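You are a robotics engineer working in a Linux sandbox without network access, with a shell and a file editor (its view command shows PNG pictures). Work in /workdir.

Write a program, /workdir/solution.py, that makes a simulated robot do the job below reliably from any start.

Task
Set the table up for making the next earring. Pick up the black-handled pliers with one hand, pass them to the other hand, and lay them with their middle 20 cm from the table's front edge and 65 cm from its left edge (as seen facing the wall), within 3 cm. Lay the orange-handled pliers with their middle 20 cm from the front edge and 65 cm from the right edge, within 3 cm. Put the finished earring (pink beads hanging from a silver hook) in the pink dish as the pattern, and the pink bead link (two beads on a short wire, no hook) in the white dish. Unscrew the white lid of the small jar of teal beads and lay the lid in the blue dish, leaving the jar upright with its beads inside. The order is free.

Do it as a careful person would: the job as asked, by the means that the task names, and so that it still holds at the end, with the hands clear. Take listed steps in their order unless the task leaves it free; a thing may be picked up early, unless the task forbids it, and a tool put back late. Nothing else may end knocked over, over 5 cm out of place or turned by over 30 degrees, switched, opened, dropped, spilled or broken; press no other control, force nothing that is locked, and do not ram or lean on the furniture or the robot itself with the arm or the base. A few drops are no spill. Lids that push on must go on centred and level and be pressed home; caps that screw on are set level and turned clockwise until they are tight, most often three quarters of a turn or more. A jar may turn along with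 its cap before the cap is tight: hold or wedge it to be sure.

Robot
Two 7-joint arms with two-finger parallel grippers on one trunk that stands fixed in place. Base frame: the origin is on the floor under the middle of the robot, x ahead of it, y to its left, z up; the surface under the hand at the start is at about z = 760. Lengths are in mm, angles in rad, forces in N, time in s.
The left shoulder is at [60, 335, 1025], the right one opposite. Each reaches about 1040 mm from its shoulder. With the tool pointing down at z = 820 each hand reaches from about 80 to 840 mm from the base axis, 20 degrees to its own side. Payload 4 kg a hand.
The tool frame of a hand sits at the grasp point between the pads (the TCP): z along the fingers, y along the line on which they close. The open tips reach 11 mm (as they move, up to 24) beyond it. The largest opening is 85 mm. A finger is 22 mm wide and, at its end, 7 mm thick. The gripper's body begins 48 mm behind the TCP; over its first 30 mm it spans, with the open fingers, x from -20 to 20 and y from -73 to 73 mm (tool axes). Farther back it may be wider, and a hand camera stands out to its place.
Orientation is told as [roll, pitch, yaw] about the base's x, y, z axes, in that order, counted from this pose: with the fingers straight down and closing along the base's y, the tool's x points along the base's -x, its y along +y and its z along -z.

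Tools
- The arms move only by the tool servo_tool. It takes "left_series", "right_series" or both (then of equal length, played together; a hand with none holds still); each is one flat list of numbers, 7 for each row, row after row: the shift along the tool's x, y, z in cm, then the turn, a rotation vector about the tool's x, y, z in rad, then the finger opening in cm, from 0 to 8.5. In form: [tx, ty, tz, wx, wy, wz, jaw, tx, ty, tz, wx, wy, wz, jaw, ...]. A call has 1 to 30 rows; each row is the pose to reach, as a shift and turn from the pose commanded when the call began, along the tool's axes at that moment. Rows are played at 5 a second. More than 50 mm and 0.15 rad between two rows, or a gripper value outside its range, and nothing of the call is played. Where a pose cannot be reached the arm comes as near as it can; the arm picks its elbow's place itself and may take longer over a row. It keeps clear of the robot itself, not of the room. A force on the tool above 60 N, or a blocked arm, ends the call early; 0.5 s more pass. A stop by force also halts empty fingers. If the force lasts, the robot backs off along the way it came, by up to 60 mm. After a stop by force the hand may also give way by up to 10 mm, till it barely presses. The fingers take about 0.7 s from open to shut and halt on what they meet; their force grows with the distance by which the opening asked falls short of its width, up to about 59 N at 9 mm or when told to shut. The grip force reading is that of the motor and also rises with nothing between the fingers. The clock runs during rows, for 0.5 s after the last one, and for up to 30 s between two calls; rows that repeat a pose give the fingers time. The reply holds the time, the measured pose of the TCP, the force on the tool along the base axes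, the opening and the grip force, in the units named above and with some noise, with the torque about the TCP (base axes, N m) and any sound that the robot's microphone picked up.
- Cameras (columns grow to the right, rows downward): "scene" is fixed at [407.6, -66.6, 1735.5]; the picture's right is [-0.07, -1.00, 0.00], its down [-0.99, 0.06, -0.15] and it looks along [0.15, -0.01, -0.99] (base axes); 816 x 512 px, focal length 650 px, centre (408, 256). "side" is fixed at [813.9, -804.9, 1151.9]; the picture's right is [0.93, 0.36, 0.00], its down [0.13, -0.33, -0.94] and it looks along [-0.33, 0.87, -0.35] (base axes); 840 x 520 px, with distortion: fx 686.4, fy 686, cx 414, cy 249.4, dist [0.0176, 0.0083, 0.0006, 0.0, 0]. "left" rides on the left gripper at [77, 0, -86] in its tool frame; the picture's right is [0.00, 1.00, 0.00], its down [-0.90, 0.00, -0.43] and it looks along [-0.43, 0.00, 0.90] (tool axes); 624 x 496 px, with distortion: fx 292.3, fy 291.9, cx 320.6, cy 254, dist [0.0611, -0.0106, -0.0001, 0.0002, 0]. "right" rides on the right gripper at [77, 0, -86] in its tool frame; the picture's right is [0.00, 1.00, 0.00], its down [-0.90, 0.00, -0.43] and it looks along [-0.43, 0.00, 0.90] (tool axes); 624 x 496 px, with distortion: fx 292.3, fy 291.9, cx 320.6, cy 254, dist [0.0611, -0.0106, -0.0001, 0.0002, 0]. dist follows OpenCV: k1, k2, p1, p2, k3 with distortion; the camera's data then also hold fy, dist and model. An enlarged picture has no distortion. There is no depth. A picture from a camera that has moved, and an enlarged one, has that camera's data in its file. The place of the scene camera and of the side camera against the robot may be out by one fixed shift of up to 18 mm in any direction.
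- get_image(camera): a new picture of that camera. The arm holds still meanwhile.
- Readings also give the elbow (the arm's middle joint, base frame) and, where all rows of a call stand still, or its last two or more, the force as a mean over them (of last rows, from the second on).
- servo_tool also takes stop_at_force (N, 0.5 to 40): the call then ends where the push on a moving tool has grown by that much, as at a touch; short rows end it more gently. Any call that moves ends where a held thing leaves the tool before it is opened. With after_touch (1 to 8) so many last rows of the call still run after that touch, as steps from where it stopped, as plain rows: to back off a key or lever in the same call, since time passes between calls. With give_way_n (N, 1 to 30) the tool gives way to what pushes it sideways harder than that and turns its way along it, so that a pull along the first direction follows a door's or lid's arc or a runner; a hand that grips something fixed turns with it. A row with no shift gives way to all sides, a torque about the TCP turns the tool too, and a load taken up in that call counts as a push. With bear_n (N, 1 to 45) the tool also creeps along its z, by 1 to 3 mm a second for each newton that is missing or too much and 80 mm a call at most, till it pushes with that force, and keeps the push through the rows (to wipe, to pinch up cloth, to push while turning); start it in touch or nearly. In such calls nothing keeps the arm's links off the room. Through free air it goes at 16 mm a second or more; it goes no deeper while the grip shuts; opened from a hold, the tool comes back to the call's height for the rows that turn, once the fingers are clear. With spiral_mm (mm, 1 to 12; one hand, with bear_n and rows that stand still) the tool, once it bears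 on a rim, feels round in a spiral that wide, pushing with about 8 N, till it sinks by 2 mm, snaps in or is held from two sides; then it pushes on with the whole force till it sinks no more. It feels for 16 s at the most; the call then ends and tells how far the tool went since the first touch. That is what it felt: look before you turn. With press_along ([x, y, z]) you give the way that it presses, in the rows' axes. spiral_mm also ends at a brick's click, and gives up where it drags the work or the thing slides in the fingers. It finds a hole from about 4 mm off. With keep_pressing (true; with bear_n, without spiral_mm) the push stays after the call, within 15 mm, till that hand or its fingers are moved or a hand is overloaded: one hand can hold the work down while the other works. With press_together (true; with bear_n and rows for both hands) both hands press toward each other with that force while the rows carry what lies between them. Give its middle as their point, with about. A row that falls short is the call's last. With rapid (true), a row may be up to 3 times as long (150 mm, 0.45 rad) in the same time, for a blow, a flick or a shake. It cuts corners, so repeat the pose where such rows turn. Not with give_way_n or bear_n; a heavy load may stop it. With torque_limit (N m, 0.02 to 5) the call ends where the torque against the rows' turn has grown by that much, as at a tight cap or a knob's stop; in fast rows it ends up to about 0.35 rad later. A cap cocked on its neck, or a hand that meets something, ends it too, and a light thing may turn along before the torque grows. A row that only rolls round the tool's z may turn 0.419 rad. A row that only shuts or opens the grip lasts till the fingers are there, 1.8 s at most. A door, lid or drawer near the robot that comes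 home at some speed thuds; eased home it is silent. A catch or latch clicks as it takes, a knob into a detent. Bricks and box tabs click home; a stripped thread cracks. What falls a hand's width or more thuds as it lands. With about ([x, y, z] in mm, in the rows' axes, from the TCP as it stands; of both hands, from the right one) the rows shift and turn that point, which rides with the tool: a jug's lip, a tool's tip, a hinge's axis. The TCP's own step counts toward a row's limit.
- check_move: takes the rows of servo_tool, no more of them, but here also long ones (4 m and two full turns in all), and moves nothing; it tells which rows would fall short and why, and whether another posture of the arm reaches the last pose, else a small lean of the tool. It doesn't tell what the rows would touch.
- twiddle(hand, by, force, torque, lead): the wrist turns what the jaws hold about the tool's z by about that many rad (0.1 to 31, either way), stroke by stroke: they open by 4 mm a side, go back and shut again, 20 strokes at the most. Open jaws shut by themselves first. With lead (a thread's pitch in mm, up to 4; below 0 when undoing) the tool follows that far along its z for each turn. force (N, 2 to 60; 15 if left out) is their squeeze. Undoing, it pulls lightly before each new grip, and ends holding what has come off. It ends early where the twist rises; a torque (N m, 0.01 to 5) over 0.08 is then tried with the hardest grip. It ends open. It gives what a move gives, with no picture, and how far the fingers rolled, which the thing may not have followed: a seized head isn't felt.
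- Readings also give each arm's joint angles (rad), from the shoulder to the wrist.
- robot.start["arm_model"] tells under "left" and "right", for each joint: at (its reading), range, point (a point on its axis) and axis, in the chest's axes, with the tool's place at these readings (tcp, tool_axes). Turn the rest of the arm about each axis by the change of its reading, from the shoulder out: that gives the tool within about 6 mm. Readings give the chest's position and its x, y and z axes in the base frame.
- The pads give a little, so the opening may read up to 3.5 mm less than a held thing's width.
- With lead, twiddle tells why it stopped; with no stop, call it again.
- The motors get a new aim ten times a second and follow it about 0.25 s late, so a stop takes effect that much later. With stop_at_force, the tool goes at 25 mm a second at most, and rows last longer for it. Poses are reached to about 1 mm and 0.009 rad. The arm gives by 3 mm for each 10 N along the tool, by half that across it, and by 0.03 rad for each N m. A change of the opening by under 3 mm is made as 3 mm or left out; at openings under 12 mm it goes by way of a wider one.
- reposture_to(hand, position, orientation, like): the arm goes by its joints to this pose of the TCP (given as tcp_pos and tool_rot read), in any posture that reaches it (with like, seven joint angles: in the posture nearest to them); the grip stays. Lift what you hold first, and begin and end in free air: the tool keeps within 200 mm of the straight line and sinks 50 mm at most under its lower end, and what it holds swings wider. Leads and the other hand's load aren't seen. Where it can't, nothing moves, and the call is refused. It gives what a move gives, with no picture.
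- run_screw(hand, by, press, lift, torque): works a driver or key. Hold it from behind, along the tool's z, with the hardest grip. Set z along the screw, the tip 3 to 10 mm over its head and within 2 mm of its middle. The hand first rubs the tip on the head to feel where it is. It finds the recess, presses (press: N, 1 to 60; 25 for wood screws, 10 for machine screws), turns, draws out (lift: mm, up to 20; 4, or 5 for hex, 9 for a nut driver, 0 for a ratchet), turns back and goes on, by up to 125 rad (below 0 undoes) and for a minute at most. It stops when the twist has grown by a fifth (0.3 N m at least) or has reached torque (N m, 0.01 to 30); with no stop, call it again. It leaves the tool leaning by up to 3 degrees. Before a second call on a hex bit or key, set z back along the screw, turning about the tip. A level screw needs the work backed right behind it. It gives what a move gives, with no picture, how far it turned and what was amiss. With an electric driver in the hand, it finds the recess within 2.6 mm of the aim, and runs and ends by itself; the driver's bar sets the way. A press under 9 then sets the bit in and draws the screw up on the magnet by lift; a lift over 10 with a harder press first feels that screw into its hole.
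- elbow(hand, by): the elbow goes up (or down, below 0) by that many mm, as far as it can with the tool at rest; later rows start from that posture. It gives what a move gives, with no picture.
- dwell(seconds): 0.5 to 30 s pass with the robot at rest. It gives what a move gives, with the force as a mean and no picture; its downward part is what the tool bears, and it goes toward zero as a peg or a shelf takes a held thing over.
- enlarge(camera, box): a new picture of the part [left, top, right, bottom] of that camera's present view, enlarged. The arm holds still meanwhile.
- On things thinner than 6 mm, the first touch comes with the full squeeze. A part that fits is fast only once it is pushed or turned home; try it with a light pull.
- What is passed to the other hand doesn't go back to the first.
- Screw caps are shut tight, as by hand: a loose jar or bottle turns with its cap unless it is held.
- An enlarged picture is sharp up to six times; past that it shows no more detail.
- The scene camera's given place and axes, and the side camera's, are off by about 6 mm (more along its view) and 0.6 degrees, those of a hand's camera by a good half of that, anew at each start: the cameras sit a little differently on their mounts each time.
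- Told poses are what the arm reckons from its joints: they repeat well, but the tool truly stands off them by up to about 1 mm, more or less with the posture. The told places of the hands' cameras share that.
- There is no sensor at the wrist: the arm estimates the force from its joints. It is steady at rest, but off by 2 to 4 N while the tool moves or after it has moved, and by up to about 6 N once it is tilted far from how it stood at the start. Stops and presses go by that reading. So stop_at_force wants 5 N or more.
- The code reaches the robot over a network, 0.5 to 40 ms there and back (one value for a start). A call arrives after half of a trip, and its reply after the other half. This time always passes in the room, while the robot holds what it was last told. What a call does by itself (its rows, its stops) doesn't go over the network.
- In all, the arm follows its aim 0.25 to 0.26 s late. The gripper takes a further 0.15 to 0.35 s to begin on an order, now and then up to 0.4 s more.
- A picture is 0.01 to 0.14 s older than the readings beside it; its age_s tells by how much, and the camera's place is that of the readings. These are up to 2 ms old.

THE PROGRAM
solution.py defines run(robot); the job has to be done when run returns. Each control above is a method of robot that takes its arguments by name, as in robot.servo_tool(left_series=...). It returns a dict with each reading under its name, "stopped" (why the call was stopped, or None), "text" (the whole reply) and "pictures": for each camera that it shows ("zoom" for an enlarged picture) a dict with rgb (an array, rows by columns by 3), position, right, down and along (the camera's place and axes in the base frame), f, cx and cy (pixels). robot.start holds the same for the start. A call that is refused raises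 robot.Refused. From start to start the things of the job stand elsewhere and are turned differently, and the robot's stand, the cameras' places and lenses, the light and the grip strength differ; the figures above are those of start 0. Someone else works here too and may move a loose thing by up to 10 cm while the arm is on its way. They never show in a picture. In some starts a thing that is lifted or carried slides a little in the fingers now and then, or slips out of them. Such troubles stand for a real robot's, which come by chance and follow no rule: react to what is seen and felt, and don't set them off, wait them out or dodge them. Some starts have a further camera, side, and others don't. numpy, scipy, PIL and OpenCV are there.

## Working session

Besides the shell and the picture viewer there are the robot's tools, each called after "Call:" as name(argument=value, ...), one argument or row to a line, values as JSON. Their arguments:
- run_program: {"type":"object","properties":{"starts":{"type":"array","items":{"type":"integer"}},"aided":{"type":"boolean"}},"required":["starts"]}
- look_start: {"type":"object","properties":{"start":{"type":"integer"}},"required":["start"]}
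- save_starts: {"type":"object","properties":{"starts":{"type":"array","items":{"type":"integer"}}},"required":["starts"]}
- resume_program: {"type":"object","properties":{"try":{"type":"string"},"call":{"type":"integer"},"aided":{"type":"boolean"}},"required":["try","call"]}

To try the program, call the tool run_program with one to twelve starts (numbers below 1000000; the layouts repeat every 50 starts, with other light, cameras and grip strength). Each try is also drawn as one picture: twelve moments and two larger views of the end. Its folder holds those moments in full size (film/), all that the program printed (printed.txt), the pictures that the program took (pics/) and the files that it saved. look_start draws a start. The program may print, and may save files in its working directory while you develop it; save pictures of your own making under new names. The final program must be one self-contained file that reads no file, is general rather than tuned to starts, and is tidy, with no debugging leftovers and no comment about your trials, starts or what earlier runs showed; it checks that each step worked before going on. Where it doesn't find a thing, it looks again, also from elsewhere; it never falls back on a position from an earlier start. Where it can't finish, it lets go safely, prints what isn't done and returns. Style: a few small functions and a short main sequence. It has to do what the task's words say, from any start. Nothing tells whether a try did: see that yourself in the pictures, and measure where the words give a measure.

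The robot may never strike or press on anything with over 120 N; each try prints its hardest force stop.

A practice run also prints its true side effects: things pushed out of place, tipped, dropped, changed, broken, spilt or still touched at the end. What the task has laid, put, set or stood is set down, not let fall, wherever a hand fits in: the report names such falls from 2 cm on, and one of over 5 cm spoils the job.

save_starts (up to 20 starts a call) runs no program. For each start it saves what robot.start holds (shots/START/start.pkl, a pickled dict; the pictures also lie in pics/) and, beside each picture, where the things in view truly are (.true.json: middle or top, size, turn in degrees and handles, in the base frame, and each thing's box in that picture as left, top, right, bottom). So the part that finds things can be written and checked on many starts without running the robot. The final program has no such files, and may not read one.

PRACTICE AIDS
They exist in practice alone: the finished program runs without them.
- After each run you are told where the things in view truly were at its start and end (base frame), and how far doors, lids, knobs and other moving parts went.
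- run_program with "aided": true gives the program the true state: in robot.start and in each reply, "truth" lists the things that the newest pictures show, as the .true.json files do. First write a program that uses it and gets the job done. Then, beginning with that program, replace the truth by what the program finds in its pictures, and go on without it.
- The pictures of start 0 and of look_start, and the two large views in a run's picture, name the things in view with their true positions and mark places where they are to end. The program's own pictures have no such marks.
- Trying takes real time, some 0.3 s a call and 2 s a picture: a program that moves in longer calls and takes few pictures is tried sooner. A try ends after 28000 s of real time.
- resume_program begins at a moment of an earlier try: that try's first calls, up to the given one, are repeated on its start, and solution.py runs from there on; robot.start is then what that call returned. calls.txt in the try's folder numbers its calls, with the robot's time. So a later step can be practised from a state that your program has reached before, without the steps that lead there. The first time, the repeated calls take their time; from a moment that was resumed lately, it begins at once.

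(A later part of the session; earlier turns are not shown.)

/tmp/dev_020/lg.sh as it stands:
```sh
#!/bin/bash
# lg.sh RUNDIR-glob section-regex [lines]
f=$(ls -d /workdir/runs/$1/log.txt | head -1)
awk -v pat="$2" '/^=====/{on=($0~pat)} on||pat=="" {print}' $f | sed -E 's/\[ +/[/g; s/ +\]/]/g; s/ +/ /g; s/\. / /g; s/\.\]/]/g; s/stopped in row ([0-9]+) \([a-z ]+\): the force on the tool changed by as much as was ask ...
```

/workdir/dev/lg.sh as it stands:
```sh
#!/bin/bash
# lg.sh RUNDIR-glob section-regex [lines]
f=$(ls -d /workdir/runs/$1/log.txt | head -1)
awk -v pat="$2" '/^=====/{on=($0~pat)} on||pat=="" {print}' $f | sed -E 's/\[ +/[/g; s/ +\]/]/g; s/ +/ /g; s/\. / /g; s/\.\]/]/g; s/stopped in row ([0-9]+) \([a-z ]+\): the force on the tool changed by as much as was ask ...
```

Call:
run_program(
  starts=[1604,1257,809,2001,2012,2018,2023,2029,2031,2034,2036,2039],
)

```text
start 1604: the program ran to its end; ended at 390 s after 304 calls; force stops 0; side effects: none; picture: runs/034_start1604/film.png
truly, at the start (base frame, mm): flat-nose pliers middle [739.0, 36.0, 765.0], turned -90.0 degrees; work table top [650.0, 100.0, 760.0], turned -90.0 degrees; round-nose pliers middle [642.0, 21.0, 766.0], turned -90.0 degrees; bead earring middle [522.0, 126.0, 761.0], turned 0.0 degrees; sorting dish middle [710.0, -160.0, 772.0], turned -90.0 degrees; bead link middle [694.0, 196.0, 763.0], turned 114.0 degrees; sorting dish middle [600.0, -150.0, 772.0], turned -90.0 degrees; teal bead jar middle [480.0, -140.0, 789.0], turned -90.0 degrees; sorting dish middle [393.0, 169.0, 772.0], turned -48.0 degrees; bead drop middle [510.0, 119.0, 763.0], turned to -101.7 degrees (shut -125.0, open 125.0); jar lid middle [480.0, -140.0, 815.0], turned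 -90.0 degrees; round-nose pliers handle middle [616.0, 17.0, 766.0], turned to -0.0 degrees (shut 0.0, open 15.0); brass bangle middle [620.0, -320.0, 762.0], turned -90.0 degrees; flat-nose pliers handle middle [734.0, 75.0, 764.0], turned to -0.0 degrees (shut 0.0, open 24.0); steel bangle middle [650.0, -235.0, 762.0], turned -90.0 degrees; sponge middle [580.0, -430.0, 776.0]
truly, at the end (base frame, mm): flat-nose pliers middle [448.0, 217.0, 765.0], turned 140.0 degrees; work table top [650.0, 100.0, 760.0], turned -90.0 degrees; round-nose pliers middle [457.0, -1.0, 766.0], turned -116.0 degrees; sorting dish middle [708.0, -157.0, 772.0], turned -91.0 degrees; bead link middle [604.0, -148.0, 767.0], turned -123.0 degrees; sorting dish middle [600.0, -150.0, 772.0], turned -90.0 degrees; teal bead jar middle [479.0, -138.0, 789.0], turned -73.0 degrees; sorting dish middle [393.0, 168.0, 772.0], turned -48.0 degrees; kitchen scale tare button middle [524.0, 665.0, 779.0], slid to -0.0 (shut 0.0, open 2.0); water jug middle [630.0, -575.0, 832.0], turned -70.0 degrees; sponge middle [580.0, -430.0, 776.0]; kitchen scale middle [610.0, 720.0, 769.0], turned -90.0 degrees; brass bangle middle [620.0, -320.0, 762.0], turned -90.0 degrees; steel bangle middle [650.0, -235.0, 762.0], turned -90.0 degrees; teardrop pendant mould middle [750.0, 630.0, 764.0], turned -90.0 degrees; cleaner start key middle [786.0, -466.0, 802.0], slid to -0.0 (shut 0.0, open 2.0)
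truly, parts that move: bead drop turns from -125 (shut) to 125 (open) degrees: -101.7 at the start, -125 to -100.5 on the way, -101.6 at the end; round-nose pliers handle turns from 0 (shut) to 15 (open) degrees: -0 at the start, -0 to -0 on the way, -0 at the end; flat-nose pliers handle turns from 0 (shut) to 24 (open) degrees: -0 at the start, -0 to -0 on the way, -0 at the end; kitchen scale tare button slides from 0 (shut) to 2 (open) mm: -0 at the start, -0 to -0 on the way, -0 at the end; cleaner start key slides from 0 (shut) to 2 (open) mm: -0 at the start, -0 to -0 on the way, -0 at the end; pin end turns from 0 (shut) to 85 (open) degrees: -0 at the start, -0 to -0 on the way, -0 at the end; phone side button slides from 0 (shut) to 1 (open) mm: -0 at the start, -0 to -0 on the way, -0 at the end; resin lamp key slides from 0 (shut) to 2 (open) mm: -0 at the start, -0 to -0 on the way, -0 at the end

start 1257: the program ran to its end; ended at 403 s after 332 calls; force stops 0; side effects: none; picture: runs/034_start1257/film.png
truly, at the start (base frame, mm): flat-nose pliers middle [739.0, 86.0, 765.0], turned -90.0 degrees; work table top [650.0, 150.0, 760.0], turned -90.0 degrees; round-nose pliers middle [662.0, 32.0, 766.0], turned -90.0 degrees; bead earring middle [910.0, 265.0, 761.0], turned -48.0 degrees; sorting dish middle [710.0, -110.0, 772.0], turned -90.0 degrees; bead link middle [694.0, 246.0, 763.0], turned 114.0 degrees; sorting dish middle [438.0, -184.0, 772.0], turned 7.0 degrees; teal bead jar middle [480.0, -90.0, 789.0], turned -90.0 degrees; sorting dish middle [453.0, 181.0, 772.0], turned -7.0 degrees; jar lid middle [480.0, -90.0, 815.0], turned -90.0 degrees; ear hook middle [605.0, 226.0, 761.0], turned -29.0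 degrees; steel bangle middle [650.0, -185.0, 762.0], turned -90.0 degrees; ear hook middle [593.0, 305.0, 761.0], turned -35.0 degrees; brass bangle middle [620.0, -270.0, 762.0], turned -90.0 degrees; round-nose pliers handle middle [636.0, 28.0, 766.0], turned to -0.0 degrees (shut 0.0, open 15.0); ear hook middle [633.0, 287.0, 761.0], turned -151.0 degrees
truly, at the end (base frame, mm): flat-nose pliers middle [450.0, 272.0, 765.0], turned 96.0 degrees; work table top [650.0, 150.0, 760.0], turned -90.0 degrees; round-nose pliers middle [456.0, 50.0, 766.0], turned -73.0 degrees; bead earring middle [704.0, -111.0, 765.0], turned -166.0 degrees; sorting dish middle [710.0, -110.0, 772.0], turned -90.0 degrees; bead link middle [437.0, -184.0, 767.0], turned 44.0 degrees; sorting dish middle [438.0, -184.0, 772.0], turned 7.0 degrees; teal bead jar middle [484.0, -95.0, 789.0], turned -75.0 degrees; sorting dish middle [452.0, 181.0, 772.0], turned -7.0 degrees; water jug middle [630.0, -525.0, 832.0], turned -70.0 degrees; sponge middle [580.0, -380.0, 776.0]; head pin middle [568.0, 364.0, 761.0], turned 160.0 degrees; head pin middle [572.0, 364.0, 761.0], turned 164.0 degrees; head pin middle [576.0, 363.0, 761.0], turned 169.0 degrees; head pin middle [581.0, 363.0, 761.0], turned 174.0 degrees; head pin middle [585.0, 366.0, 761.0], turned 178.0 degrees
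truly, parts that move: round-nose pliers handle turns from 0 (shut) to 15 (open) degrees: -0 at the start, -0 to -0 on the way, -0 at the end; kitchen scale tare button slides from 0 (shut) to 2 (open) mm: -0 at the start, -0 to -0 on the way, -0 at the end; cleaner start key slides from 0 (shut) to 2 (open) mm: -0 at the start, -0 to -0 on the way, -0 at the end; cleaner time key slides from 0 (shut) to 2 (open) mm: -0 at the start, -0 to -0 on the way, -0 at the end; bead drop turns from -125 (shut) to 125 (open) degrees: -101.7 at the start, -102.6 to -5.4 on the way, -5.4 at the end; flat-nose pliers handle turns from 0 (shut) to 24 (open) degrees: -0 at the start, -0 to -0 on the way, -0 at the end
trouble: the fingers closed on nothing

start 809: the program ran to its end; ended at 672 s after 617 calls; force stops 0; side effects: none; picture: runs/034_start809/film.png
truly, at the start (base frame, mm): flat-nose pliers middle [839.0, -14.0, 765.0], turned -90.0 degrees; work table top [750.0, 50.0, 760.0], turned -90.0 degrees; round-nose pliers middle [672.0, -70.0, 766.0], turned -90.0 degrees; sorting dish middle [810.0, -210.0, 772.0], turned -90.0 degrees; bead link middle [794.0, 146.0, 763.0], turned 114.0 degrees; sorting dish middle [547.0, -295.0, 772.0], turned -176.0 degrees; teal bead jar middle [580.0, -190.0, 789.0], turned -90.0 degrees; sorting dish middle [396.0, -24.0, 772.0], turned 101.0 degrees; jar lid middle [580.0, -190.0, 815.0], turned -90.0 degrees; ear hook middle [705.0, 126.0, 761.0], turned -29.0 degrees; ear hook middle [693.0, 205.0, 761.0], turned -35.0 degrees; ear hook middle [721.0, 100.0, 761.0], turned -5.0 degrees; ear hook middle [720.0, 95.0, 761.0], turned -92.0 degrees; head pin middle [681.0, 263.0, 761.0],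 turned 174.0 degrees; head pin middle [685.0, 266.0, 761.0], turned 178.0 degrees; head pin middle [689.0, 263.0, 761.0], turned -178.0 degrees
truly, at the end (base frame, mm): flat-nose pliers middle [557.0, 157.0, 765.0], turned 51.0 degrees; work table top [750.0, 50.0, 760.0], turned -90.0 degrees; round-nose pliers middle [548.0, -46.0, 766.0], turned 23.0 degrees; sorting dish middle [810.0, -210.0, 772.0], turned -90.0 degrees; bead link middle [544.0, -299.0, 767.0], turned 68.0 degrees; sorting dish middle [547.0, -295.0, 772.0], turned -176.0 degrees; teal bead jar middle [580.0, -187.0, 789.0], turned -75.0 degrees; sorting dish middle [396.0, -23.0, 772.0], turned 102.0 degrees; kitchen scale tare button middle [624.0, 615.0, 779.0], slid to -0.0 (shut 0.0, open 2.0); sponge middle [680.0, -480.0, 776.0]; water jug middle [730.0, -625.0, 832.0], turned -70.0 degrees; kitchen scale middle [710.0, 670.0, 769.0], turned -90.0 degrees; brass bangle middle [720.0, -370.0, 762.0], turned -90.0 degrees
truly, parts that move: kitchen scale tare button slides from 0 (shut) to 2 (open) mm: -0 at the start, -0 to -0 on the way, -0 at the end; round-nose pliers handle turns from 0 (shut) to 15 (open) degrees: -0 at the start, -0 to -0 on the way, -0 at the end; cleaner start key slides from 0 (shut) to 2 (open) mm: -0 at the start, -0 to -0 on the way, -0 at the end; hook eye turns from 0 (shut) to 70 (open) degrees: -0 at the start, -0 to -0 on the way, -0 at the end; hook eye turns from 0 (shut) to 70 (open) degrees: -0 at the start, -0 to -0 on the way, -0 at the end; hook eye turns from 0 (shut) to 70 (open) degrees: -0 at the start, -0 to -0 on the way, -0 at the end; bead drop turns from -125 (shut) to 125 (open) degrees: -101.7 at the start, -125 to 77 on the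 way, 77 at the end; flat-nose pliers handle turns from 0 (shut) to 24 (open) degrees: -0 at the start, -0 to -0 on the way, -0 at the end
trouble: stopped in row 5 (left hand): the held thing left the tool; 
trouble: the earring was not found
trouble: the earring was not found
trouble: the earring was not found
trouble: the earring was not found
trouble: the earring was not found
trouble: the earring was not found
trouble: the earring was not found
trouble: the earring was not found
trouble: the earring was not found
trouble: the earring was not found
trouble: the earring was not found
trouble: the earring was not found
trouble: the earring was not found
Not done: put the earring in the pink dish

start 2001: the program ran to its end; ended at 433 s after 315 calls; force stops 0; side effects: none; picture: runs/034_start2001/film.png
truly, at the start (base frame, mm): flat-nose pliers middle [739.0, 86.0, 765.0], turned -90.0 degrees; work table top [650.0, 150.0, 760.0], turned -90.0 degrees; round-nose pliers middle [658.0, 74.0, 766.0], turned -90.0 degrees; sorting dish middle [521.0, -198.0, 772.0], turned 88.0 degrees; bead link middle [694.0, 246.0, 763.0], turned 114.0 degrees; sorting dish middle [573.0, -14.0, 772.0], turned 175.0 degrees; teal bead jar middle [480.0, -90.0, 789.0], turned -90.0 degrees; sorting dish middle [435.0, 249.0, 772.0], turned -96.0 degrees; jar lid middle [480.0, -90.0, 815.0], turned -90.0 degrees; ear hook middle [593.0, 305.0, 761.0], turned -35.0 degrees; ear hook middle [605.0, 226.0, 761.0], turned -29.0 degrees; brass bangle middle [620.0, -270.0, 762.0], turned -90.0 degrees; steel bangle middle [650.0, -185.0, 762.0], turned -90.0 degrees; ear hook middle [621.0, 200.0, 761.0], turned -5.0 degrees; ear hook middle [620.0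, 195.0, 761.0], turned -92.0 degrees; ear hook middle [621.0, 169.0, 761.0], turned 9.0 degrees
truly, at the end (base frame, mm): flat-nose pliers middle [456.0, 272.0, 765.0], turned 126.0 degrees; work table top [650.0, 150.0, 760.0], turned -90.0 degrees; round-nose pliers middle [456.0, 50.0, 766.0], turned -100.0 degrees; bead earring middle [518.0, -208.0, 765.0], turned -149.0 degrees; sorting dish middle [521.0, -198.0, 772.0], turned 88.0 degrees; bead link middle [572.0, -15.0, 767.0], turned 30.0 degrees; sorting dish middle [573.0, -14.0, 772.0], turned 175.0 degrees; teal bead jar middle [481.0, -91.0, 789.0], turned -90.0 degrees; sorting dish middle [394.0, 235.0, 772.0], turned -99.0 degrees; water jug middle [630.0, -525.0, 832.0], turned -70.0 degrees; kitchen scale tare button middle [524.0, 715.0, 779.0], slid to -0.0 (shut 0.0, open 2.0); sponge middle [580.0, -380.0, 776.0]; kitchen scale middle [610.0, 770.0, 769.0], turned -90.0 degrees; brass bangle middle [620.0, -270.0, 762.0], turned -90.0 degrees; bead drop middle [526.0, -198.0, 767.0], turned to -124.8 degrees (shut -125.0, open 125.0); flat-nose pliers handle middle [483.0, 244.0, 764.0], turned to -0.0 degrees (shut 0.0, open 24.0)
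truly, parts that move: kitchen scale tare button slides from 0 (shut) to 2 (open) mm: -0 at the start, -0 to -0 on the way, -0 at the end; cleaner time key slides from 0 (shut) to 2 (open) mm: -0 at the start, -0 to -0 on the way, -0 at the end; cleaner start key slides from 0 (shut) to 2 (open) mm: -0 at the start, -0 to -0 on the way, -0 at the end; flat-nose pliers handle turns from 0 (shut) to 24 (open) degrees: -0 at the start, -0 to -0 on the way, -0 at the end; round-nose pliers handle turns from 0 (shut) to 15 (open) degrees: -0 at the start, -0 to -0 on the way, -0 at the end; bead drop turns from -125 (shut) to 125 (open) degrees: -101.7 at the start, -125 to -101.1 on the way, -124.8 at the end

start 2012: the program ran to its end; ended at 445 s after 307 calls; force stops 0; side effects: none; picture: runs/034_start2012/film.png
truly, at the start (base frame, mm): flat-nose pliers middle [789.0, -14.0, 765.0], turned -90.0 degrees; work table top [700.0, 50.0, 760.0], turned -90.0 degrees; round-nose pliers middle [644.0, -42.0, 766.0], turned -90.0 degrees; bead earring middle [580.0, 51.0, 761.0], turned 169.0 degrees; sorting dish middle [760.0, -210.0, 772.0], turned -90.0 degrees; bead link middle [744.0, 146.0, 763.0], turned 114.0 degrees; sorting dish middle [473.0, -290.0, 772.0], turned 64.0 degrees; teal bead jar middle [530.0, -190.0, 789.0], turned -90.0 degrees; sorting dish middle [387.0, 133.0, 772.0], turned -70.0 degrees; jar lid middle [530.0, -190.0, 815.0], turned -90.0 degrees; bead drop middle [594.0, 55.0, 763.0], turned to -101.7 degrees (shut -125.0, open 125.0); ear hook middle [655.0, 126.0, 761.0], turned -29.0 degrees; ear hook middle [671.0, 100.0, 761.0], turned -5.0 degrees; ear hook middle [670.0, 95.0, 761.0], turned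 -92.0 degrees; ear hook middle [671.0, 69.0, 761.0], turned 9.0 degrees; ear hook middle [670.0, 69.0, 761.0], turned -166.0 degrees
truly, at the end (base frame, mm): flat-nose pliers middle [508.0, 159.0, 765.0], turned 66.0 degrees; work table top [700.0, 50.0, 760.0], turned -90.0 degrees; round-nose pliers middle [499.0, -46.0, 766.0], turned 23.0 degrees; bead earring middle [750.0, -212.0, 765.0], turned 153.0 degrees; sorting dish middle [760.0, -210.0, 772.0], turned -90.0 degrees; bead link middle [474.0, -289.0, 767.0], turned 40.0 degrees; sorting dish middle [473.0, -290.0, 772.0], turned 64.0 degrees; teal bead jar middle [530.0, -187.0, 789.0], turned -76.0 degrees; sorting dish middle [387.0, 134.0, 772.0], turned -70.0 degrees; kitchen scale tare button middle [574.0, 615.0, 779.0], slid to -0.0 (shut 0.0, open 2.0); sponge middle [630.0, -480.0, 776.0]; water jug middle [680.0, -625.0, 832.0], turned -70.0 degrees; kitchen scale middle [660.0, 670.0, 769.0], turned -90.0 degrees; brass bangle middle [670.0, -370.0, 762.0], turned -90.0 degrees; steel bangle middle [700.0, -285.0, 762.0], turned -90.0 degrees
truly, parts that move: bead drop turns from -125 (shut) to 125 (open) degrees: -101.7 at the start, -125 to -100.4 on the way, -123.9 at the end; round-nose pliers handle turns from 0 (shut) to 15 (open) degrees: -0 at the start, -0 to -0 on the way, -0 at the end; kitchen scale tare button slides from 0 (shut) to 2 (open) mm: -0 at the start, -0 to -0 on the way, -0 at the end; cleaner start key slides from 0 (shut) to 2 (open) mm: -0 at the start, -0 to -0 on the way, -0 at the end; flat-nose pliers handle turns from 0 (shut) to 24 (open) degrees: -0 at the start, -0 to -0 on the way, -0 at the end; hook eye turns from 0 (shut) to 70 (open) degrees: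 -0 at the start, -0 to -0 on the way, -0 at the end; hook eye turns from 0 (shut) to 70 (open) degrees: -0 at the start, -0 to -0 on the way, -0 at the end; hook eye turns from 0 (shut) to 70 (open) degrees: -0 at the start, -0 to -0 on the way, -0 at the end

start 2018: the program ran to its end; ended at 365 s after 290 calls; force stops 0; side effects: none; picture: runs/034_start2018/film.png
truly, at the start (base frame, mm): flat-nose pliers middle [839.0, 36.0, 765.0], turned -90.0 degrees; work table top [750.0, 100.0, 760.0], turned -90.0 degrees; round-nose pliers middle [717.0, -7.0, 766.0], turned -90.0 degrees; bead earring middle [667.0, 25.0, 761.0], turned -135.0 degrees; sorting dish middle [810.0, -160.0, 772.0], turned -90.0 degrees; bead link middle [794.0, 196.0, 763.0], turned 114.0 degrees; sorting dish middle [618.0, -236.0, 772.0], turned -146.0 degrees; teal bead jar middle [580.0, -140.0, 789.0], turned -90.0 degrees; sorting dish middle [401.0, 25.0, 772.0], turned 80.0 degrees; jar lid middle [580.0, -140.0, 815.0], turned -90.0 degrees; brass bangle middle [720.0, -320.0, 762.0], turned -90.0 degrees; sponge middle [680.0, -430.0, 776.0]; steel bangle middle [750.0, -235.0, 762.0], turned -90.0 degrees; ear hook middle [720.0, 145.0, 761.0], turned -92.0 degrees; round-nose pliers handle middle [691.0, -11.0, 766.0], turned to -0.0 degrees (shut 0.0, open 15.0); ear hook middle [720.0, 119.0, 761.0], turned -166.0 degrees
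truly, at the end (base frame, mm): flat-nose pliers middle [554.0, 211.0, 765.0], turned 65.0 degrees; work table top [750.0, 100.0, 760.0], turned -90.0 degrees; round-nose pliers middle [555.0, -5.0, 766.0], turned -117.0 degrees; bead earring middle [814.0, -158.0, 766.0], turned 44.0 degrees; sorting dish middle [810.0, -160.0, 772.0], turned -90.0 degrees; bead link middle [617.0, -237.0, 767.0], turned 57.0 degrees; sorting dish middle [618.0, -236.0, 772.0], turned -146.0 degrees; teal bead jar middle [581.0, -136.0, 789.0], turned -87.0 degrees; sorting dish middle [401.0, 26.0, 772.0], turned 79.0 degrees; kitchen scale tare button middle [624.0, 665.0, 779.0], slid to -0.0 (shut 0.0, open 2.0); sponge middle [680.0, -430.0, 776.0]; water jug middle [730.0, -575.0, 832.0], turned -70.0 degrees; kitchen scale middle [710.0, 720.0, 769.0], turned -90.0 degrees; brass bangle middle [720.0, -320.0, 762.0], turned -90.0 degrees
truly, parts that move: round-nose pliers handle turns from 0 (shut) to 15 (open) degrees: -0 at the start, -0 to -0 on the way, -0 at the end; kitchen scale tare button slides from 0 (shut) to 2 (open) mm: -0 at the start, -0 to -0 on the way, -0 at the end; bead drop turns from -125 (shut) to 125 (open) degrees: -101.7 at the start, -101.7 to -4.3 on the way, -5 at the end; flat-nose pliers handle turns from 0 (shut) to 24 (open) degrees: -0 at the start, -0 to -0 on the way, -0 at the end; pin end turns from 0 (shut) to 85 (open) degrees: -0 at the start, -0 to -0 on the way, 0 at the end; hook eye turns from 0 (shut) to 70 (open) degrees: -0 at the start, -0 to -0 on the way, -0 at the end; hook eye turns from 0 (shut) to 70 (open) degrees: -0 at the start, -0 to -0 on the way, -0 at the end; phone side button slides from 0 (shut) to 1 (open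) mm: -0 at the start, -0 to -0 on the way, -0 at the end

start 2023: the program ran to its end; ended at 402 s after 312 calls; force stops 0; side effects: none; picture: runs/034_start2023/film.png
truly, at the start (base frame, mm): flat-nose pliers middle [789.0, 36.0, 765.0], turned -90.0 degrees; work table top [700.0, 100.0, 760.0], turned -90.0 degrees; round-nose pliers middle [635.0, 24.0, 766.0], turned -90.0 degrees; sorting dish middle [760.0, -160.0, 772.0], turned -90.0 degrees; bead link middle [744.0, 196.0, 763.0], turned 114.0 degrees; sorting dish middle [618.0, -133.0, 772.0], turned -173.0 degrees; teal bead jar middle [530.0, -140.0, 789.0], turned -90.0 degrees; sorting dish middle [514.0, 90.0, 772.0], turned 93.0 degrees; jar lid middle [530.0, -140.0, 815.0], turned -90.0 degrees; round-nose pliers handle middle [609.0, 20.0, 766.0], turned to -0.0 degrees (shut 0.0, open 15.0); steel bangle middle [700.0, -235.0, 762.0], turned -90.0 degrees; brass bangle middle [670.0, -320.0, 762.0], turned -90.0 degrees; flat-nose pliers handle middle [784.0, 75.0, 764.0], turned to -0.0 degrees (shut 0.0, open 24.0); sponge middle [630.0, -430.0, 776.0]
truly, at the end (base frame, mm): flat-nose pliers middle [504.0, 210.0, 765.0], turned 66.0 degrees; work table top [700.0, 100.0, 760.0], turned -90.0 degrees; round-nose pliers middle [501.0, -6.0, 766.0], turned -162.0 degrees; sorting dish middle [760.0, -160.0, 772.0], turned -90.0 degrees; bead link middle [617.0, -135.0, 767.0], turned 47.0 degrees; sorting dish middle [618.0, -133.0, 772.0], turned -173.0 degrees; teal bead jar middle [530.0, -137.0, 789.0], turned -90.0 degrees; sorting dish middle [513.0, 90.0, 772.0], turned 93.0 degrees; kitchen scale tare button middle [574.0, 665.0, 779.0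], slid to -0.0 (shut 0.0, open 2.0); sponge middle [630.0, -430.0, 776.0]; water jug middle [680.0, -575.0, 832.0], turned -70.0 degrees; kitchen scale middle [660.0, 720.0, 769.0], turned -90.0 degrees; brass bangle middle [670.0, -320.0, 762.0], turned -90.0 degrees
truly, parts that move: round-nose pliers handle turns from 0 (shut) to 15 (open) degrees: -0 at the start, -0 to -0 on the way, -0 at the end; flat-nose pliers handle turns from 0 (shut) to 24 (open) degrees: -0 at the start, -0 to -0 on the way, -0 at the end; kitchen scale tare button slides from 0 (shut) to 2 (open) mm: -0 at the start, -0 to -0 on the way, -0 at the end; cleaner start key slides from 0 (shut) to 2 (open) mm: -0 at the start, -0 to -0 on the way, -0 at the end; bead drop turns from -125 (shut) to 125 (open) degrees: -101.7 at the start, -125 to -101.7 on the way, -124.4 at the end; pin end turns from 0 (shut) to 85 (open) degrees: 0 at the start, 0 to 0 on the way, 0 at the end
trouble: the fingers closed on nothing

start 2029: the program ran to its end; ended at 410 s after 319 calls; force stops 0; side effects: none; picture: runs/034_start2029/film.png
truly, at the start (base frame, mm): flat-nose pliers middle [739.0, -14.0, 765.0], turned -90.0 degrees; work table top [650.0, 50.0, 760.0], turned -90.0 degrees; round-nose pliers middle [556.0, -68.0, 766.0], turned -90.0 degrees; sorting dish middle [710.0, -210.0, 772.0], turned -90.0 degrees; bead link middle [694.0, 146.0, 763.0], turned 114.0 degrees; sorting dish middle [629.0, -110.0, 772.0], turned -177.0 degrees; teal bead jar middle [480.0, -190.0, 789.0], turned -90.0 degrees; sorting dish middle [443.0, 86.0, 772.0], turned -136.0 degrees; jar lid middle [480.0, -190.0, 815.0], turned -90.0 degrees; brass bangle middle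 [620.0, -370.0, 762.0], turned -90.0 degrees; steel bangle middle [650.0, -285.0, 762.0], turned -90.0 degrees; sponge middle [580.0, -480.0, 776.0]; round-nose pliers handle middle [530.0, -72.0, 766.0], turned to -0.0 degrees (shut 0.0, open 15.0); ear hook middle [605.0, 126.0, 761.0], turned -29.0 degrees; ear hook middle [621.0, 100.0, 761.0], turned -5.0 degrees; ear hook middle [620.0, 95.0, 761.0], turned -92.0 degrees
truly, at the end (base frame, mm): flat-nose pliers middle [456.0, 171.0, 765.0], turned 97.0 degrees; work table top [650.0, 50.0, 760.0], turned -90.0 degrees; round-nose pliers middle [457.0, -51.0, 766.0], turned -73.0 degrees; bead earring middle [719.0, -207.0, 765.0], turned -34.0 degrees; sorting dish middle [710.0, -210.0, 772.0], turned -90.0 degrees; bead link middle [630.0, -109.0, 767.0], turned 45.0 degrees; sorting dish middle [629.0, -110.0, 772.0], turned -177.0 degrees; teal bead jar middle [480.0, -188.0, 789.0], turned -89.0 degrees; sorting dish middle [442.0, 76.0, 772.0], turned -136.0 degrees; kitchen scale tare button middle [524.0, 615.0, 779.0], slid to -0.0 (shut 0.0, open 2.0); sponge middle [580.0, -480.0, 776.0]; water jug middle [630.0, -625.0, 832.0], turned -70.0 degrees; kitchen scale middle [610.0, 670.0, 769.0], turned -90.0 degrees; brass bangle middle [620.0, -370.0, 762.0], turned -90.0 degrees; steel bangle middle [650.0, -285.0, 762.0], turned -90.0 degrees; teardrop pendant mould middle [750.0, 580.0, 764.0], turned -90.0 degrees
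truly, parts that move: round-nose pliers handle turns from 0 (shut) to 15 (open) degrees: -0 at the start, -0 to -0 on the way, -0 at the end; kitchen scale tare button slides from 0 (shut) to 2 (open) mm: -0 at the start, -0 to -0 on the way, -0 at the end; cleaner time key slides from 0 (shut) to 2 (open) mm: -0 at the start, -0 to -0 on the way, -0 at the end; cleaner start key slides from 0 (shut) to 2 (open) mm: -0 at the start, -0 to -0 on the way, -0 at the end; flat-nose pliers handle turns from 0 (shut) to 24 (open) degrees: -0 at the start, -0 to -0 on the way, -0 at the end; pin end turns from 0 (shut) to 85 (open) degrees: -0 at the start, -0 to -0 on the way, -0 at the end; pin end turns from 0 (shut) to 85 (open) degrees: 0 at the start, 0 to 0 on the way, 0 at the end; bead drop turns from -125 (shut) to 125 (open) degrees: -101.7 at the start, -125 to -101.7 on the way, -124.1 at the end

start 2031: the program ran to its end; ended at 409 s after 325 calls; force stops 0; side effects: none; picture: runs/034_start2031/film.png
truly, at the start (base frame, mm): flat-nose pliers middle [839.0, -14.0, 765.0], turned -90.0 degrees; work table top [750.0, 50.0, 760.0], turned -90.0 degrees; round-nose pliers middle [751.0, -39.0, 766.0], turned -90.0 degrees; bead earring middle [859.0, 82.0, 761.0], turned 135.0 degrees; sorting dish middle [810.0, -210.0, 772.0], turned -90.0 degrees; bead link middle [794.0, 146.0, 763.0], turned 114.0 degrees; sorting dish middle [545.0, -370.0, 772.0], turned 19.0 degrees; teal bead jar middle [580.0, -190.0, 789.0], turned -90.0 degrees; sorting dish middle [473.0, 87.0, 772.0], turned 43.0 degrees; jar lid middle [580.0, -190.0, 815.0], turned -90.0 degrees; brass bangle middle [720.0, -370.0, 762.0], turned -90.0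 degrees; steel bangle middle [750.0, -285.0, 762.0], turned -90.0 degrees; sponge middle [680.0, -480.0, 776.0]; round-nose pliers handle middle [725.0, -43.0, 766.0], turned to -0.0 degrees (shut 0.0, open 15.0); ear hook middle [705.0, 126.0, 761.0], turned -29.0 degrees; ear hook middle [693.0, 205.0, 761.0], turned -35.0 degrees
truly, at the end (base frame, mm): flat-nose pliers middle [561.0, 158.0, 765.0], turned 51.0 degrees; work table top [750.0, 50.0, 760.0], turned -90.0 degrees; round-nose pliers middle [558.0, -52.0, 766.0], turned -88.0 degrees; bead earring middle [812.0, -206.0, 768.0], turned 86.0 degrees; sorting dish middle [810.0, -210.0, 772.0], turned -90.0 degrees; bead link middle [542.0, -372.0, 767.0], turned 40.0 degrees; sorting dish middle [545.0, -370.0, 772.0], turned 19.0 degrees; teal bead jar middle [578.0, -183.0, 789.0], turned -74.0 degrees; sorting dish middle [473.0, 87.0, 772.0], turned 43.0 degrees; sponge middle [680.0, -480.0, 776.0]; water jug middle [730.0, -625.0, 832.0], turned -70.0 degrees; brass bangle middle [720.0, -370.0, 762.0], turned -90.0 degrees
truly, parts that move: round-nose pliers handle turns from 0 (shut) to 15 (open) degrees: -0 at the start, -0 to -0 on the way, -0 at the end; kitchen scale tare button slides from 0 (shut) to 2 (open) mm: -0 at the start, -0 to -0 on the way, -0 at the end; cleaner start key slides from 0 (shut) to 2 (open) mm: -0 at the start, -0 to -0 on the way, -0 at the end; pin end turns from 0 (shut) to 85 (open) degrees: -0 at the start, -0 to -0 on the way, -0 at the end; bead drop turns from -125 (shut) to 125 (open) degrees: -101.7 at the start, -101.7 to -1.6 on the way, -1.6 at the end; flat-nose pliers handle turns from 0 (shut) to 24 (open) degrees: -0 at the start, -0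 to -0 on the way, -0 at the end; hook eye turns from 0 (shut) to 70 (open) degrees: -0 at the start, -0 to -0 on the way, -0 at the end; hook eye turns from 0 (shut) to 70 (open) degrees: -0 at the start, -0 to -0 on the way, -0 at the end

start 2034: the program ran to its end; ended at 393 s after 306 calls; force stops 0; side effects: none; picture: runs/034_start2034/film.png
truly, at the start (base frame, mm): flat-nose pliers middle [739.0, -14.0, 765.0], turned -90.0 degrees; work table top [650.0, 50.0, 760.0], turned -90.0 degrees; round-nose pliers middle [576.0, -45.0, 766.0], turned -90.0 degrees; bead earring middle [636.0, -124.0, 761.0], turned 80.0 degrees; sorting dish middle [525.0, -315.0, 772.0], turned -105.0 degrees; bead link middle [694.0, 146.0, 763.0], turned 114.0 degrees; sorting dish middle [399.0, -313.0, 772.0], turned 125.0 degrees; teal bead jar middle [480.0, -190.0, 789.0], turned -90.0 degrees; sorting dish middle [566.0, -174.0, 772.0], turned -174.0 degrees; jar lid middle [480.0, -190.0, 815.0], turned -90.0 degrees; brass bangle middle [620.0, -370.0, 762.0], turned -90.0 degrees; sponge middle [580.0, -480.0, 776.0]; steel bangle middle [650.0, -285.0, 762.0], turned -90.0 degrees; water jug middle [630.0, -625.0, 832.0], turned -70.0 degrees; gift box lid middle [770.0, -310.0, 781.0], turned -90.0 degrees; bead drop middle [640.0, -138.0, 763.0], turned to -101.7 degrees (shut -125.0, open 125.0)
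truly, at the end (base frame, mm): flat-nose pliers middle [454.0, 163.0, 765.0], turned 66.0 degrees; work table top [650.0, 50.0, 760.0], turned -90.0 degrees; round-nose pliers middle [457.0, -52.0, 766.0], turned -89.0 degrees; sorting dish middle [522.0, -314.0, 772.0], turned -108.0 degrees; bead link middle [403.0, -310.0, 767.0], turned -117.0 degrees; sorting dish middle [399.0, -313.0, 772.0], turned 125.0 degrees; teal bead jar middle [478.0, -188.0, 789.0], turned -90.0 degrees; sorting dish middle [565.0, -173.0, 772.0], turned -174.0 degrees; kitchen scale tare button middle [524.0, 615.0, 779.0], slid to -0.0 (shut 0.0, open 2.0); sponge middle [580.0, -480.0, 776.0]; water jug middle [630.0, -625.0, 832.0], turned -70.0 degrees; bead drop middle [518.0, -314.0, 767.0], turned to -123.9 degrees (shut -125.0, open 125.0); kitchen scale middle [610.0, 670.0, 769.0], turned -90.0 degrees; brass bangle middle [620.0, -370.0, 762.0], turned -90.0 degrees; steel bangle middle [650.0, -285.0, 762.0], turned -90.0 degrees; teardrop pendant mould middle [750.0, 580.0, 764.0], turned -90.0 degrees
truly, parts that move: bead drop turns from -125 (shut) to 125 (open) degrees: -101.7 at the start, -125 to -101.7 on the way, -123.9 at the end; kitchen scale tare button slides from 0 (shut) to 2 (open) mm: -0 at the start, -0 to -0 on the way, -0 at the end; cleaner start key slides from 0 (shut) to 2 (open) mm: -0 at the start, -0 to -0 on the way, -0 at the end; flat-nose pliers handle turns from 0 (shut) to 24 (open) degrees: -0 at the start, -0 to -0 on the way, -0 at the end; round-nose pliers handle turns from 0 (shut) to 15 (open) degrees: -0 at the start, -0 to -0 on the way, -0 at the end; pin end turns from 0 (shut) to 85 (open) degrees: -0 at the start, -0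 to -0 on the way, 0 at the end; top left findings cabinet drawer slides from 0 (shut) to 117 (open) mm: 0 at the start, 0 to 0 on the way, 0 at the end; middle left findings cabinet drawer slides from 0 (shut) to 117 (open) mm: 0 at the start, 0 to 0 on the way, 0 at the end

start 2036: the program ran to its end; ended at 415 s after 302 calls; force stops 0; side effects: none; picture: runs/034_start2036/film.png
truly, at the start (base frame, mm): flat-nose pliers middle [739.0, 36.0, 765.0], turned -90.0 degrees; work table top [650.0, 100.0, 760.0], turned -90.0 degrees; round-nose pliers middle [663.0, 7.0, 766.0], turned -90.0 degrees; bead earring middle [797.0, 126.0, 761.0], turned 115.0 degrees; sorting dish middle [574.0, -45.0, 772.0], turned 99.0 degrees; bead link middle [694.0, 196.0, 763.0], turned 114.0 degrees; sorting dish middle [492.0, -238.0, 772.0], turned -101.0 degrees; teal bead jar middle [480.0, -140.0, 789.0], turned -90.0 degrees; sorting dish middle [301.0, 73.0, 772.0], turned 32.0 degrees; jar lid middle [480.0, -140.0, 815.0], turned -90.0 degrees; ear hook middle [593.0, 255.0, 761.0], turned -35.0 degrees; ear hook middle [605.0, 176.0, 761.0], turned -29.0 degrees; ear hook middle [620.0, 119.0, 761.0], turned -166.0 degrees; round-nose pliers handle middle [637.0, 3.0, 766.0], turned to -0.0 degrees (shut 0.0, open 15.0); flat-nose pliers handle middle [734.0, 75.0, 764.0], turned to -0.0 degrees (shut 0.0, open 24.0); steel bangle middle [650.0, -235.0, 762.0], turned -90.0 degrees
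truly, at the end (base frame, mm): flat-nose pliers middle [453.0, 211.0, 765.0], turned 81.0 degrees; work table top [650.0, 100.0, 760.0], turned -90.0 degrees; round-nose pliers middle [456.0, 4.0, 766.0], turned -54.0 degrees; bead earring middle [579.0, -44.0, 765.0], turned 41.0 degrees; sorting dish middle [574.0, -45.0, 772.0], turned 99.0 degrees; bead link middle [490.0, -239.0, 767.0], turned 27.0 degrees; sorting dish middle [492.0, -238.0, 772.0], turned -101.0 degrees; teal bead jar middle [482.0, -137.0, 789.0], turned -90.0 degrees; sorting dish middle [301.0, 72.0, 772.0], turned 32.0 degrees; kitchen scale tare button middle [524.0, 665.0, 779.0], slid to -0.0 (shut 0.0, open 2.0); water jug middle [630.0, -575.0, 832.0], turned -70.0 degrees; sponge middle [580.0, -430.0, 776.0]; kitchen scale middle [610.0, 720.0, 769.0], turned -90.0 degrees; brass bangle middle [620.0, -320.0, 762.0], turned -90.0 degrees; steel bangle middle [650.0, -235.0, 762.0], turned -90.0 degrees; teardrop pendant mould middle [750.0, 630.0, 764.0], turned -90.0 degrees
truly, parts that move: round-nose pliers handle turns from 0 (shut) to 15 (open) degrees: -0 at the start, -0 to -0 on the way, -0 at the end; flat-nose pliers handle turns from 0 (shut) to 24 (open) degrees: -0 at the start, -0 to -0 on the way, -0 at the end; kitchen scale tare button slides from 0 (shut) to 2 (open) mm: -0 at the start, -0 to -0 on the way, -0 at the end; cleaner start key slides from 0 (shut) to 2 (open) mm: -0 at the start, -0 to -0 on the way, -0 at the end; bead drop turns from -125 (shut) to 125 (open) degrees: -101.7 at the start, -101.7 to -6.5 on the way, -7.9 at the end; pin end turns from 0 (shut) to 85 (open) degrees: -0 at the start, -0 to -0 on the way, -0 at the end; phone side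 button slides from 0 (shut) to 1 (open) mm: -0 at the start, -0 to -0 on the way, -0 at the end; bottom left findings cabinet drawer slides from 0 (shut) to 117 (open) mm: 0 at the start, 0 to 0 on the way, 0 at the end

start 2039: the program ran to its end; ended at 386 s after 294 calls; force stops 0; side effects: none; picture: runs/034_start2039/film.png
truly, at the start (base frame, mm): flat-nose pliers middle [789.0, 36.0, 765.0], turned -90.0 degrees; work table top [700.0, 100.0, 760.0], turned -90.0 degrees; round-nose pliers middle [712.0, -9.0, 766.0], turned -90.0 degrees; bead earring middle [575.0, 206.0, 761.0], turned -131.0 degrees; sorting dish middle [579.0, -273.0, 772.0], turned -78.0 degrees; bead link middle [744.0, 196.0, 763.0], turned 114.0 degrees; sorting dish middle [650.0, -150.0, 772.0], turned -90.0 degrees; teal bead jar middle [530.0, -140.0, 789.0], turned -90.0 degrees; sorting dish middle [411.0, 56.0, 772.0], turned -159.0 degrees; jar lid middle [530.0, -140.0, 815.0], turned -90.0 degrees; bead drop middle [577.0, 220.0, 763.0], turned to -101.7 degrees (shut -125.0, open 125.0); ear hook middle [643.0, 255.0, 761.0], turned -35.0 degrees; ear hook middle [655.0, 176.0, 761.0], turned -29.0 degrees; head pin middle [618.0, 314.0, 761.0], turned 160.0 degrees; head pin middle [622.0, 314.0, 761.0], turned 164.0 degrees; head pin middle [626.0, 313.0, 761.0], turned 169.0 degrees
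truly, at the end (base frame, mm): flat-nose pliers middle [505.0, 211.0, 765.0], turned 66.0 degrees; work table top [700.0, 100.0, 760.0], turned -90.0 degrees; round-nose pliers middle [508.0, 2.0, 766.0], turned -69.0 degrees; bead earring middle [570.0, -279.0, 765.0], turned 171.0 degrees; sorting dish middle [579.0, -273.0, 772.0], turned -78.0 degrees; bead link middle [649.0, -150.0, 767.0], turned 15.0 degrees; sorting dish middle [650.0, -150.0, 772.0], turned -90.0 degrees; teal bead jar middle [530.0, -134.0, 789.0], turned -74.0 degrees; sorting dish middle [410.0, 57.0, 772.0], turned -159.0 degrees; sponge middle [630.0, -430.0, 776.0]; water jug middle [680.0, -575.0, 832.0], turned -70.0 degrees; bead drop middle [582.0, -276.0, 767.0], turned to -124.2 degrees (shut -125.0, open 125.0); brass bangle middle [670.0, -320.0, 762.0], turned -90.0 degrees; head pin middle [618.0, 314.0, 761.0], turned 160.0 degrees; head pin middle [622.0, 314.0, 761.0], turned 164.0 degrees; head pin middle [626.0, 313.0, 761.0], turned 169.0 degrees
truly, parts that move: bead drop turns from -125 (shut) to 125 (open) degrees: -101.7 at the start, -125.1 to -100.6 on the way, -124.2 at the end; round-nose pliers handle turns from 0 (shut) to 15 (open) degrees: -0 at the start, -0 to -0 on the way, -0 at the end; kitchen scale tare button slides from 0 (shut) to 2 (open) mm: -0 at the start, -0 to -0 on the way, -0 at the end; cleaner start key slides from 0 (shut) to 2 (open) mm: -0 at the start, -0 to -0 on the way, -0 at the end; pin end turns from 0 (shut) to 85 (open) degrees: -0 at the start, -0 to -0 on the way, -0 at the end; flat-nose pliers handle turns from 0 (shut) to 24 (open) degrees: -0 at the start, -0 to -0 on the way, -0 at the end
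```

```bash
cd /workdir/dev; W=230 ./lg.sh 034_start809 "earring" | head -70; tail -5 /workdir/runs/034_start809/printed.txt
```

```text
===== put the earring in the pink dish
pic 10
 32.7 left [706.3 155.9 869.7] [0.4 -0.4 -0.3] [-16 20 0] F [-0.2 -0.2 -1.2] T [0.09 -0.02 -0.21] jaw 85.0 0.1 [0.39 0.7 -0.26] 
pic 11
glance left [784 135] []
pic 12
pic 13
spot earring [([743.7, 29.6], -86, 0.98)]
 34.7 left [669.3 62.7 870.8] [-0.2 -0 0.8] [-24 20 -0] F [-0.5 0.1 0] T [0.11 -0.07 -0.16] jaw 85.0 0.0 [0.4 0.7 -0.27] 
pic 14
glance left [744 30] []
pic 15
spot earring [([743.1, 29.5], -87, 0.98)]
plan 2.46 left [-5.1 0 0] [0 0.35 5.7 14] [743.1 29.5] -87
 37.9 left [737.9 115.7 869.3] [-0 -0.1 -0.7] [-87 20 0] F [2.2 -1.4 -2.7] T [0.27 0.29 -0.37] jaw 85.0 0.0 [0.43 1.32 1.15] 
pic 16
glance left [743 30] []
pic 17
spot earring [([743.8, 30.0], -86, 0.99)]
plan 2.42 left [-4.4 0 0] [0 0.45 5.7 14] [743.8 30] -86
 40.4 left [743.6 35.7 871.8] [0.1 0.6 0.2] [-86 26 0] F [1.6 -0.4 -4.3] T [-0.05 0.31 -0.45] jaw 13.7 0.1 [0.38 1.28 1.11] 
 41.4 left [743.4 34 826.4] [-0.1 -1.1 -0.3] [-86 26 0] F [0.5 -1 -0.7] T [0.15 -0.05 -0.36] jaw 13.7 0.0 [0.42 1.2 1.11] 
 45.6 left [743.6 35.6 787.1] [0.1 0.5 6.1] [-86 26 0] F [-0.7 -0.9 -1.8] T [0.15 0.03 -0.13] jaw 13.7 0.5 [0.42 1.13 1.13] TOUCH 17 
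 46.6 left [743.7 35.5 787.1] [0.1 -0.1 -0.3] [-86 26 0] F [-0.4 -1 -2.3] T [0.14 0.03 -0.13] jaw 13.7 0.1 [0.42 1.13 1.13] 
pic 18
pic 19
pose (19, 'earring', [743.7, 35.5, 787.1], [-0.002, 0.452, 1.637], 13.7, [743.8194957311738, 30.043126353487477], -1.5012454435195997, 0.45000000000000007, 0.0)
 48.2 left [743.7 35.5 787.2] [0 0 0.1] [-86 26 0] F [-0.3 -1.1 -2.7] T [0.14 0.02 -0.12] jaw 5.5 23.8 [0.42 1.13 1.13] 
 49.7 left [744 35.5 872.7] [0.3 0 0.5] [-86 26 0] F [1.1 1.5 -3.3] T [-0.15 0.29 -0.55] jaw 5.5 23.8 [0.39 1.29 1.11] 
plan 0.88 left [-4.4 0 0] [0 0.75 5.7 14] [796.2 -217.8] -45
 52.0 left [691.4 -113 872.3] [0 0 -0.7] [-45 43 -0] F [1.6 1 -1] T [0.02 0.09 -0.61] jaw 5.5 23.7 [0.3 0.17 0.03] 
pic 20
glance left [800 -221] [('pink dish', [808.6, -208.5], 0.68)]
spot pink dish [([808.6, -208.5], 0, 0.68)]
plan 0.82 left [-4.4 0 0] [0 0.75 5.7 14] [805.1 -205] -45
 54.4 left [796.7 -195.3 872.2] [0.7 0.6 -1] [-45 43 -0] F [0.9 1.3 -3.2] T [-0.22 -0.05 -0.37] jaw 1.6 0.1 [0.21 0.61 0.17] stopped in row 5 (left hand): the held thing left the tool; the commanded pose is now the measured one 
TROUBLE stopped in row 5 (left hand): the held thing left the tool; the commanded pose is now the measured one
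 60.2 left [430.5 569.3 1040.2] [0.5 -0.7 0.2] [69 25 -0] F [-0.9 0.3 0.6] T [-0.09 -0.19 -0.37] jaw 85.0 0.0 [0.2 0.85 -0.84] 
 61.7 left [429 570.7 1040] [-1 0.7 0] [69 25 0] F [-1 1.3 1.5] T [-0.17 -0.16 -0.41] jaw 85.0 0.1 [0.2 0.87 -0.84] 
 64.9 right [717 -210 870.1] [0.2 0.4 0.1] [11 20 0] F [-1.8 1.5 0.5] T [-0.16 -0.25 -0.02] jaw 85.0 0.0 [0.92 0.88 -0.59] 
pic 21
glance right [797 -195] [('pink dish', [809.6, -209.8], 0.63)]
spot earring []
 68.5 right [429.9 -470.7 1040.2] [-0.1 -0.7 0.2] [-69 25 -0] F [-1.4 0.2 1] T [-0.03 -0.11 0.18] jaw 85.0 0.0 [0.53 1.06 -1.42] 
pic 22
 73.6 left [704.3 155.7 868.8] [-0.6 -0.6 -1.2] [-16 20 0] F [-0.3 -0.3 -1.1] T [-0.16 -0.01 -0.18] jaw 85.0 0.1 [-0.16 0.67 0.12] 
pic 23
glance left [783 135] []
pic 24
pic 25
spot earring []
 78.1 left [430.4 572.5 1038.1] [0.4 2.5 -1.9] [69 25 -0] F [-0.1 1.3 0.9] T [-0.17 0.12 -0.51] jaw 85.0 0.0 [0.18 0.85 -0.82] 
 80.9 right [746.7 -338.4 869.8] [0.7 -1.3 -0.2] [-0 20 -0] F [-2.6 0.3 0.7] T [-0.07 -0.24 0.04] jaw 85.0 0.1 [0.87 0.89 -0.54] 
pic 26
glance right [827 -337] [('pink dish', [810.2, -210.4], 0.62)]
spot earring []
 82.6 right [793.4 -307 870.6] [-0.2 -0.4 0.6] [2 31 0] F [-1.9 1.3 1.4] T [-0.06 -0.15 0.05] jaw 85.0 0.0 [1.02 0.64 -0.67] 
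pic 27
glance right [902 -302] [('pink dish', [810.8, -210.1], 0.49)]
spot earring []
 86.1 right [428.8 -468.6 1039.7] [-1.2 1.4 -0.3] [-69 25 0] F [-1.7 0.7 0] T [-0.08 -0.25 0.15] jaw 85.0 0.1 [0.53 1.05 -1.42] 
 89.3 left [687.3 274.7 870.7] [1 0.3 0.7] [-5 20 0] F [0.3 0.5 -0.3] T [-0.06 0.09 -0.36] jaw 85.0 0.0 [-0.23 0.59 0.19] 
pic 28
glance left [767 267] []
pic 29
pic 30
pic 31
spot earring []
 92.5 left [455.4 186.2 871.6] [0.1 -0.2 1.6] [-20 20 -0] F [0 -0.4 0.7] T [0.18 0.09 -0.22] jaw 85.0 0.1 [-0.18 0.24 0.19] 
pic 32
trouble: the earring was not found
trouble: the earring was not found
trouble: the earring was not found
trouble: the earring was not found
Not done: put the earring in the pink dish
```

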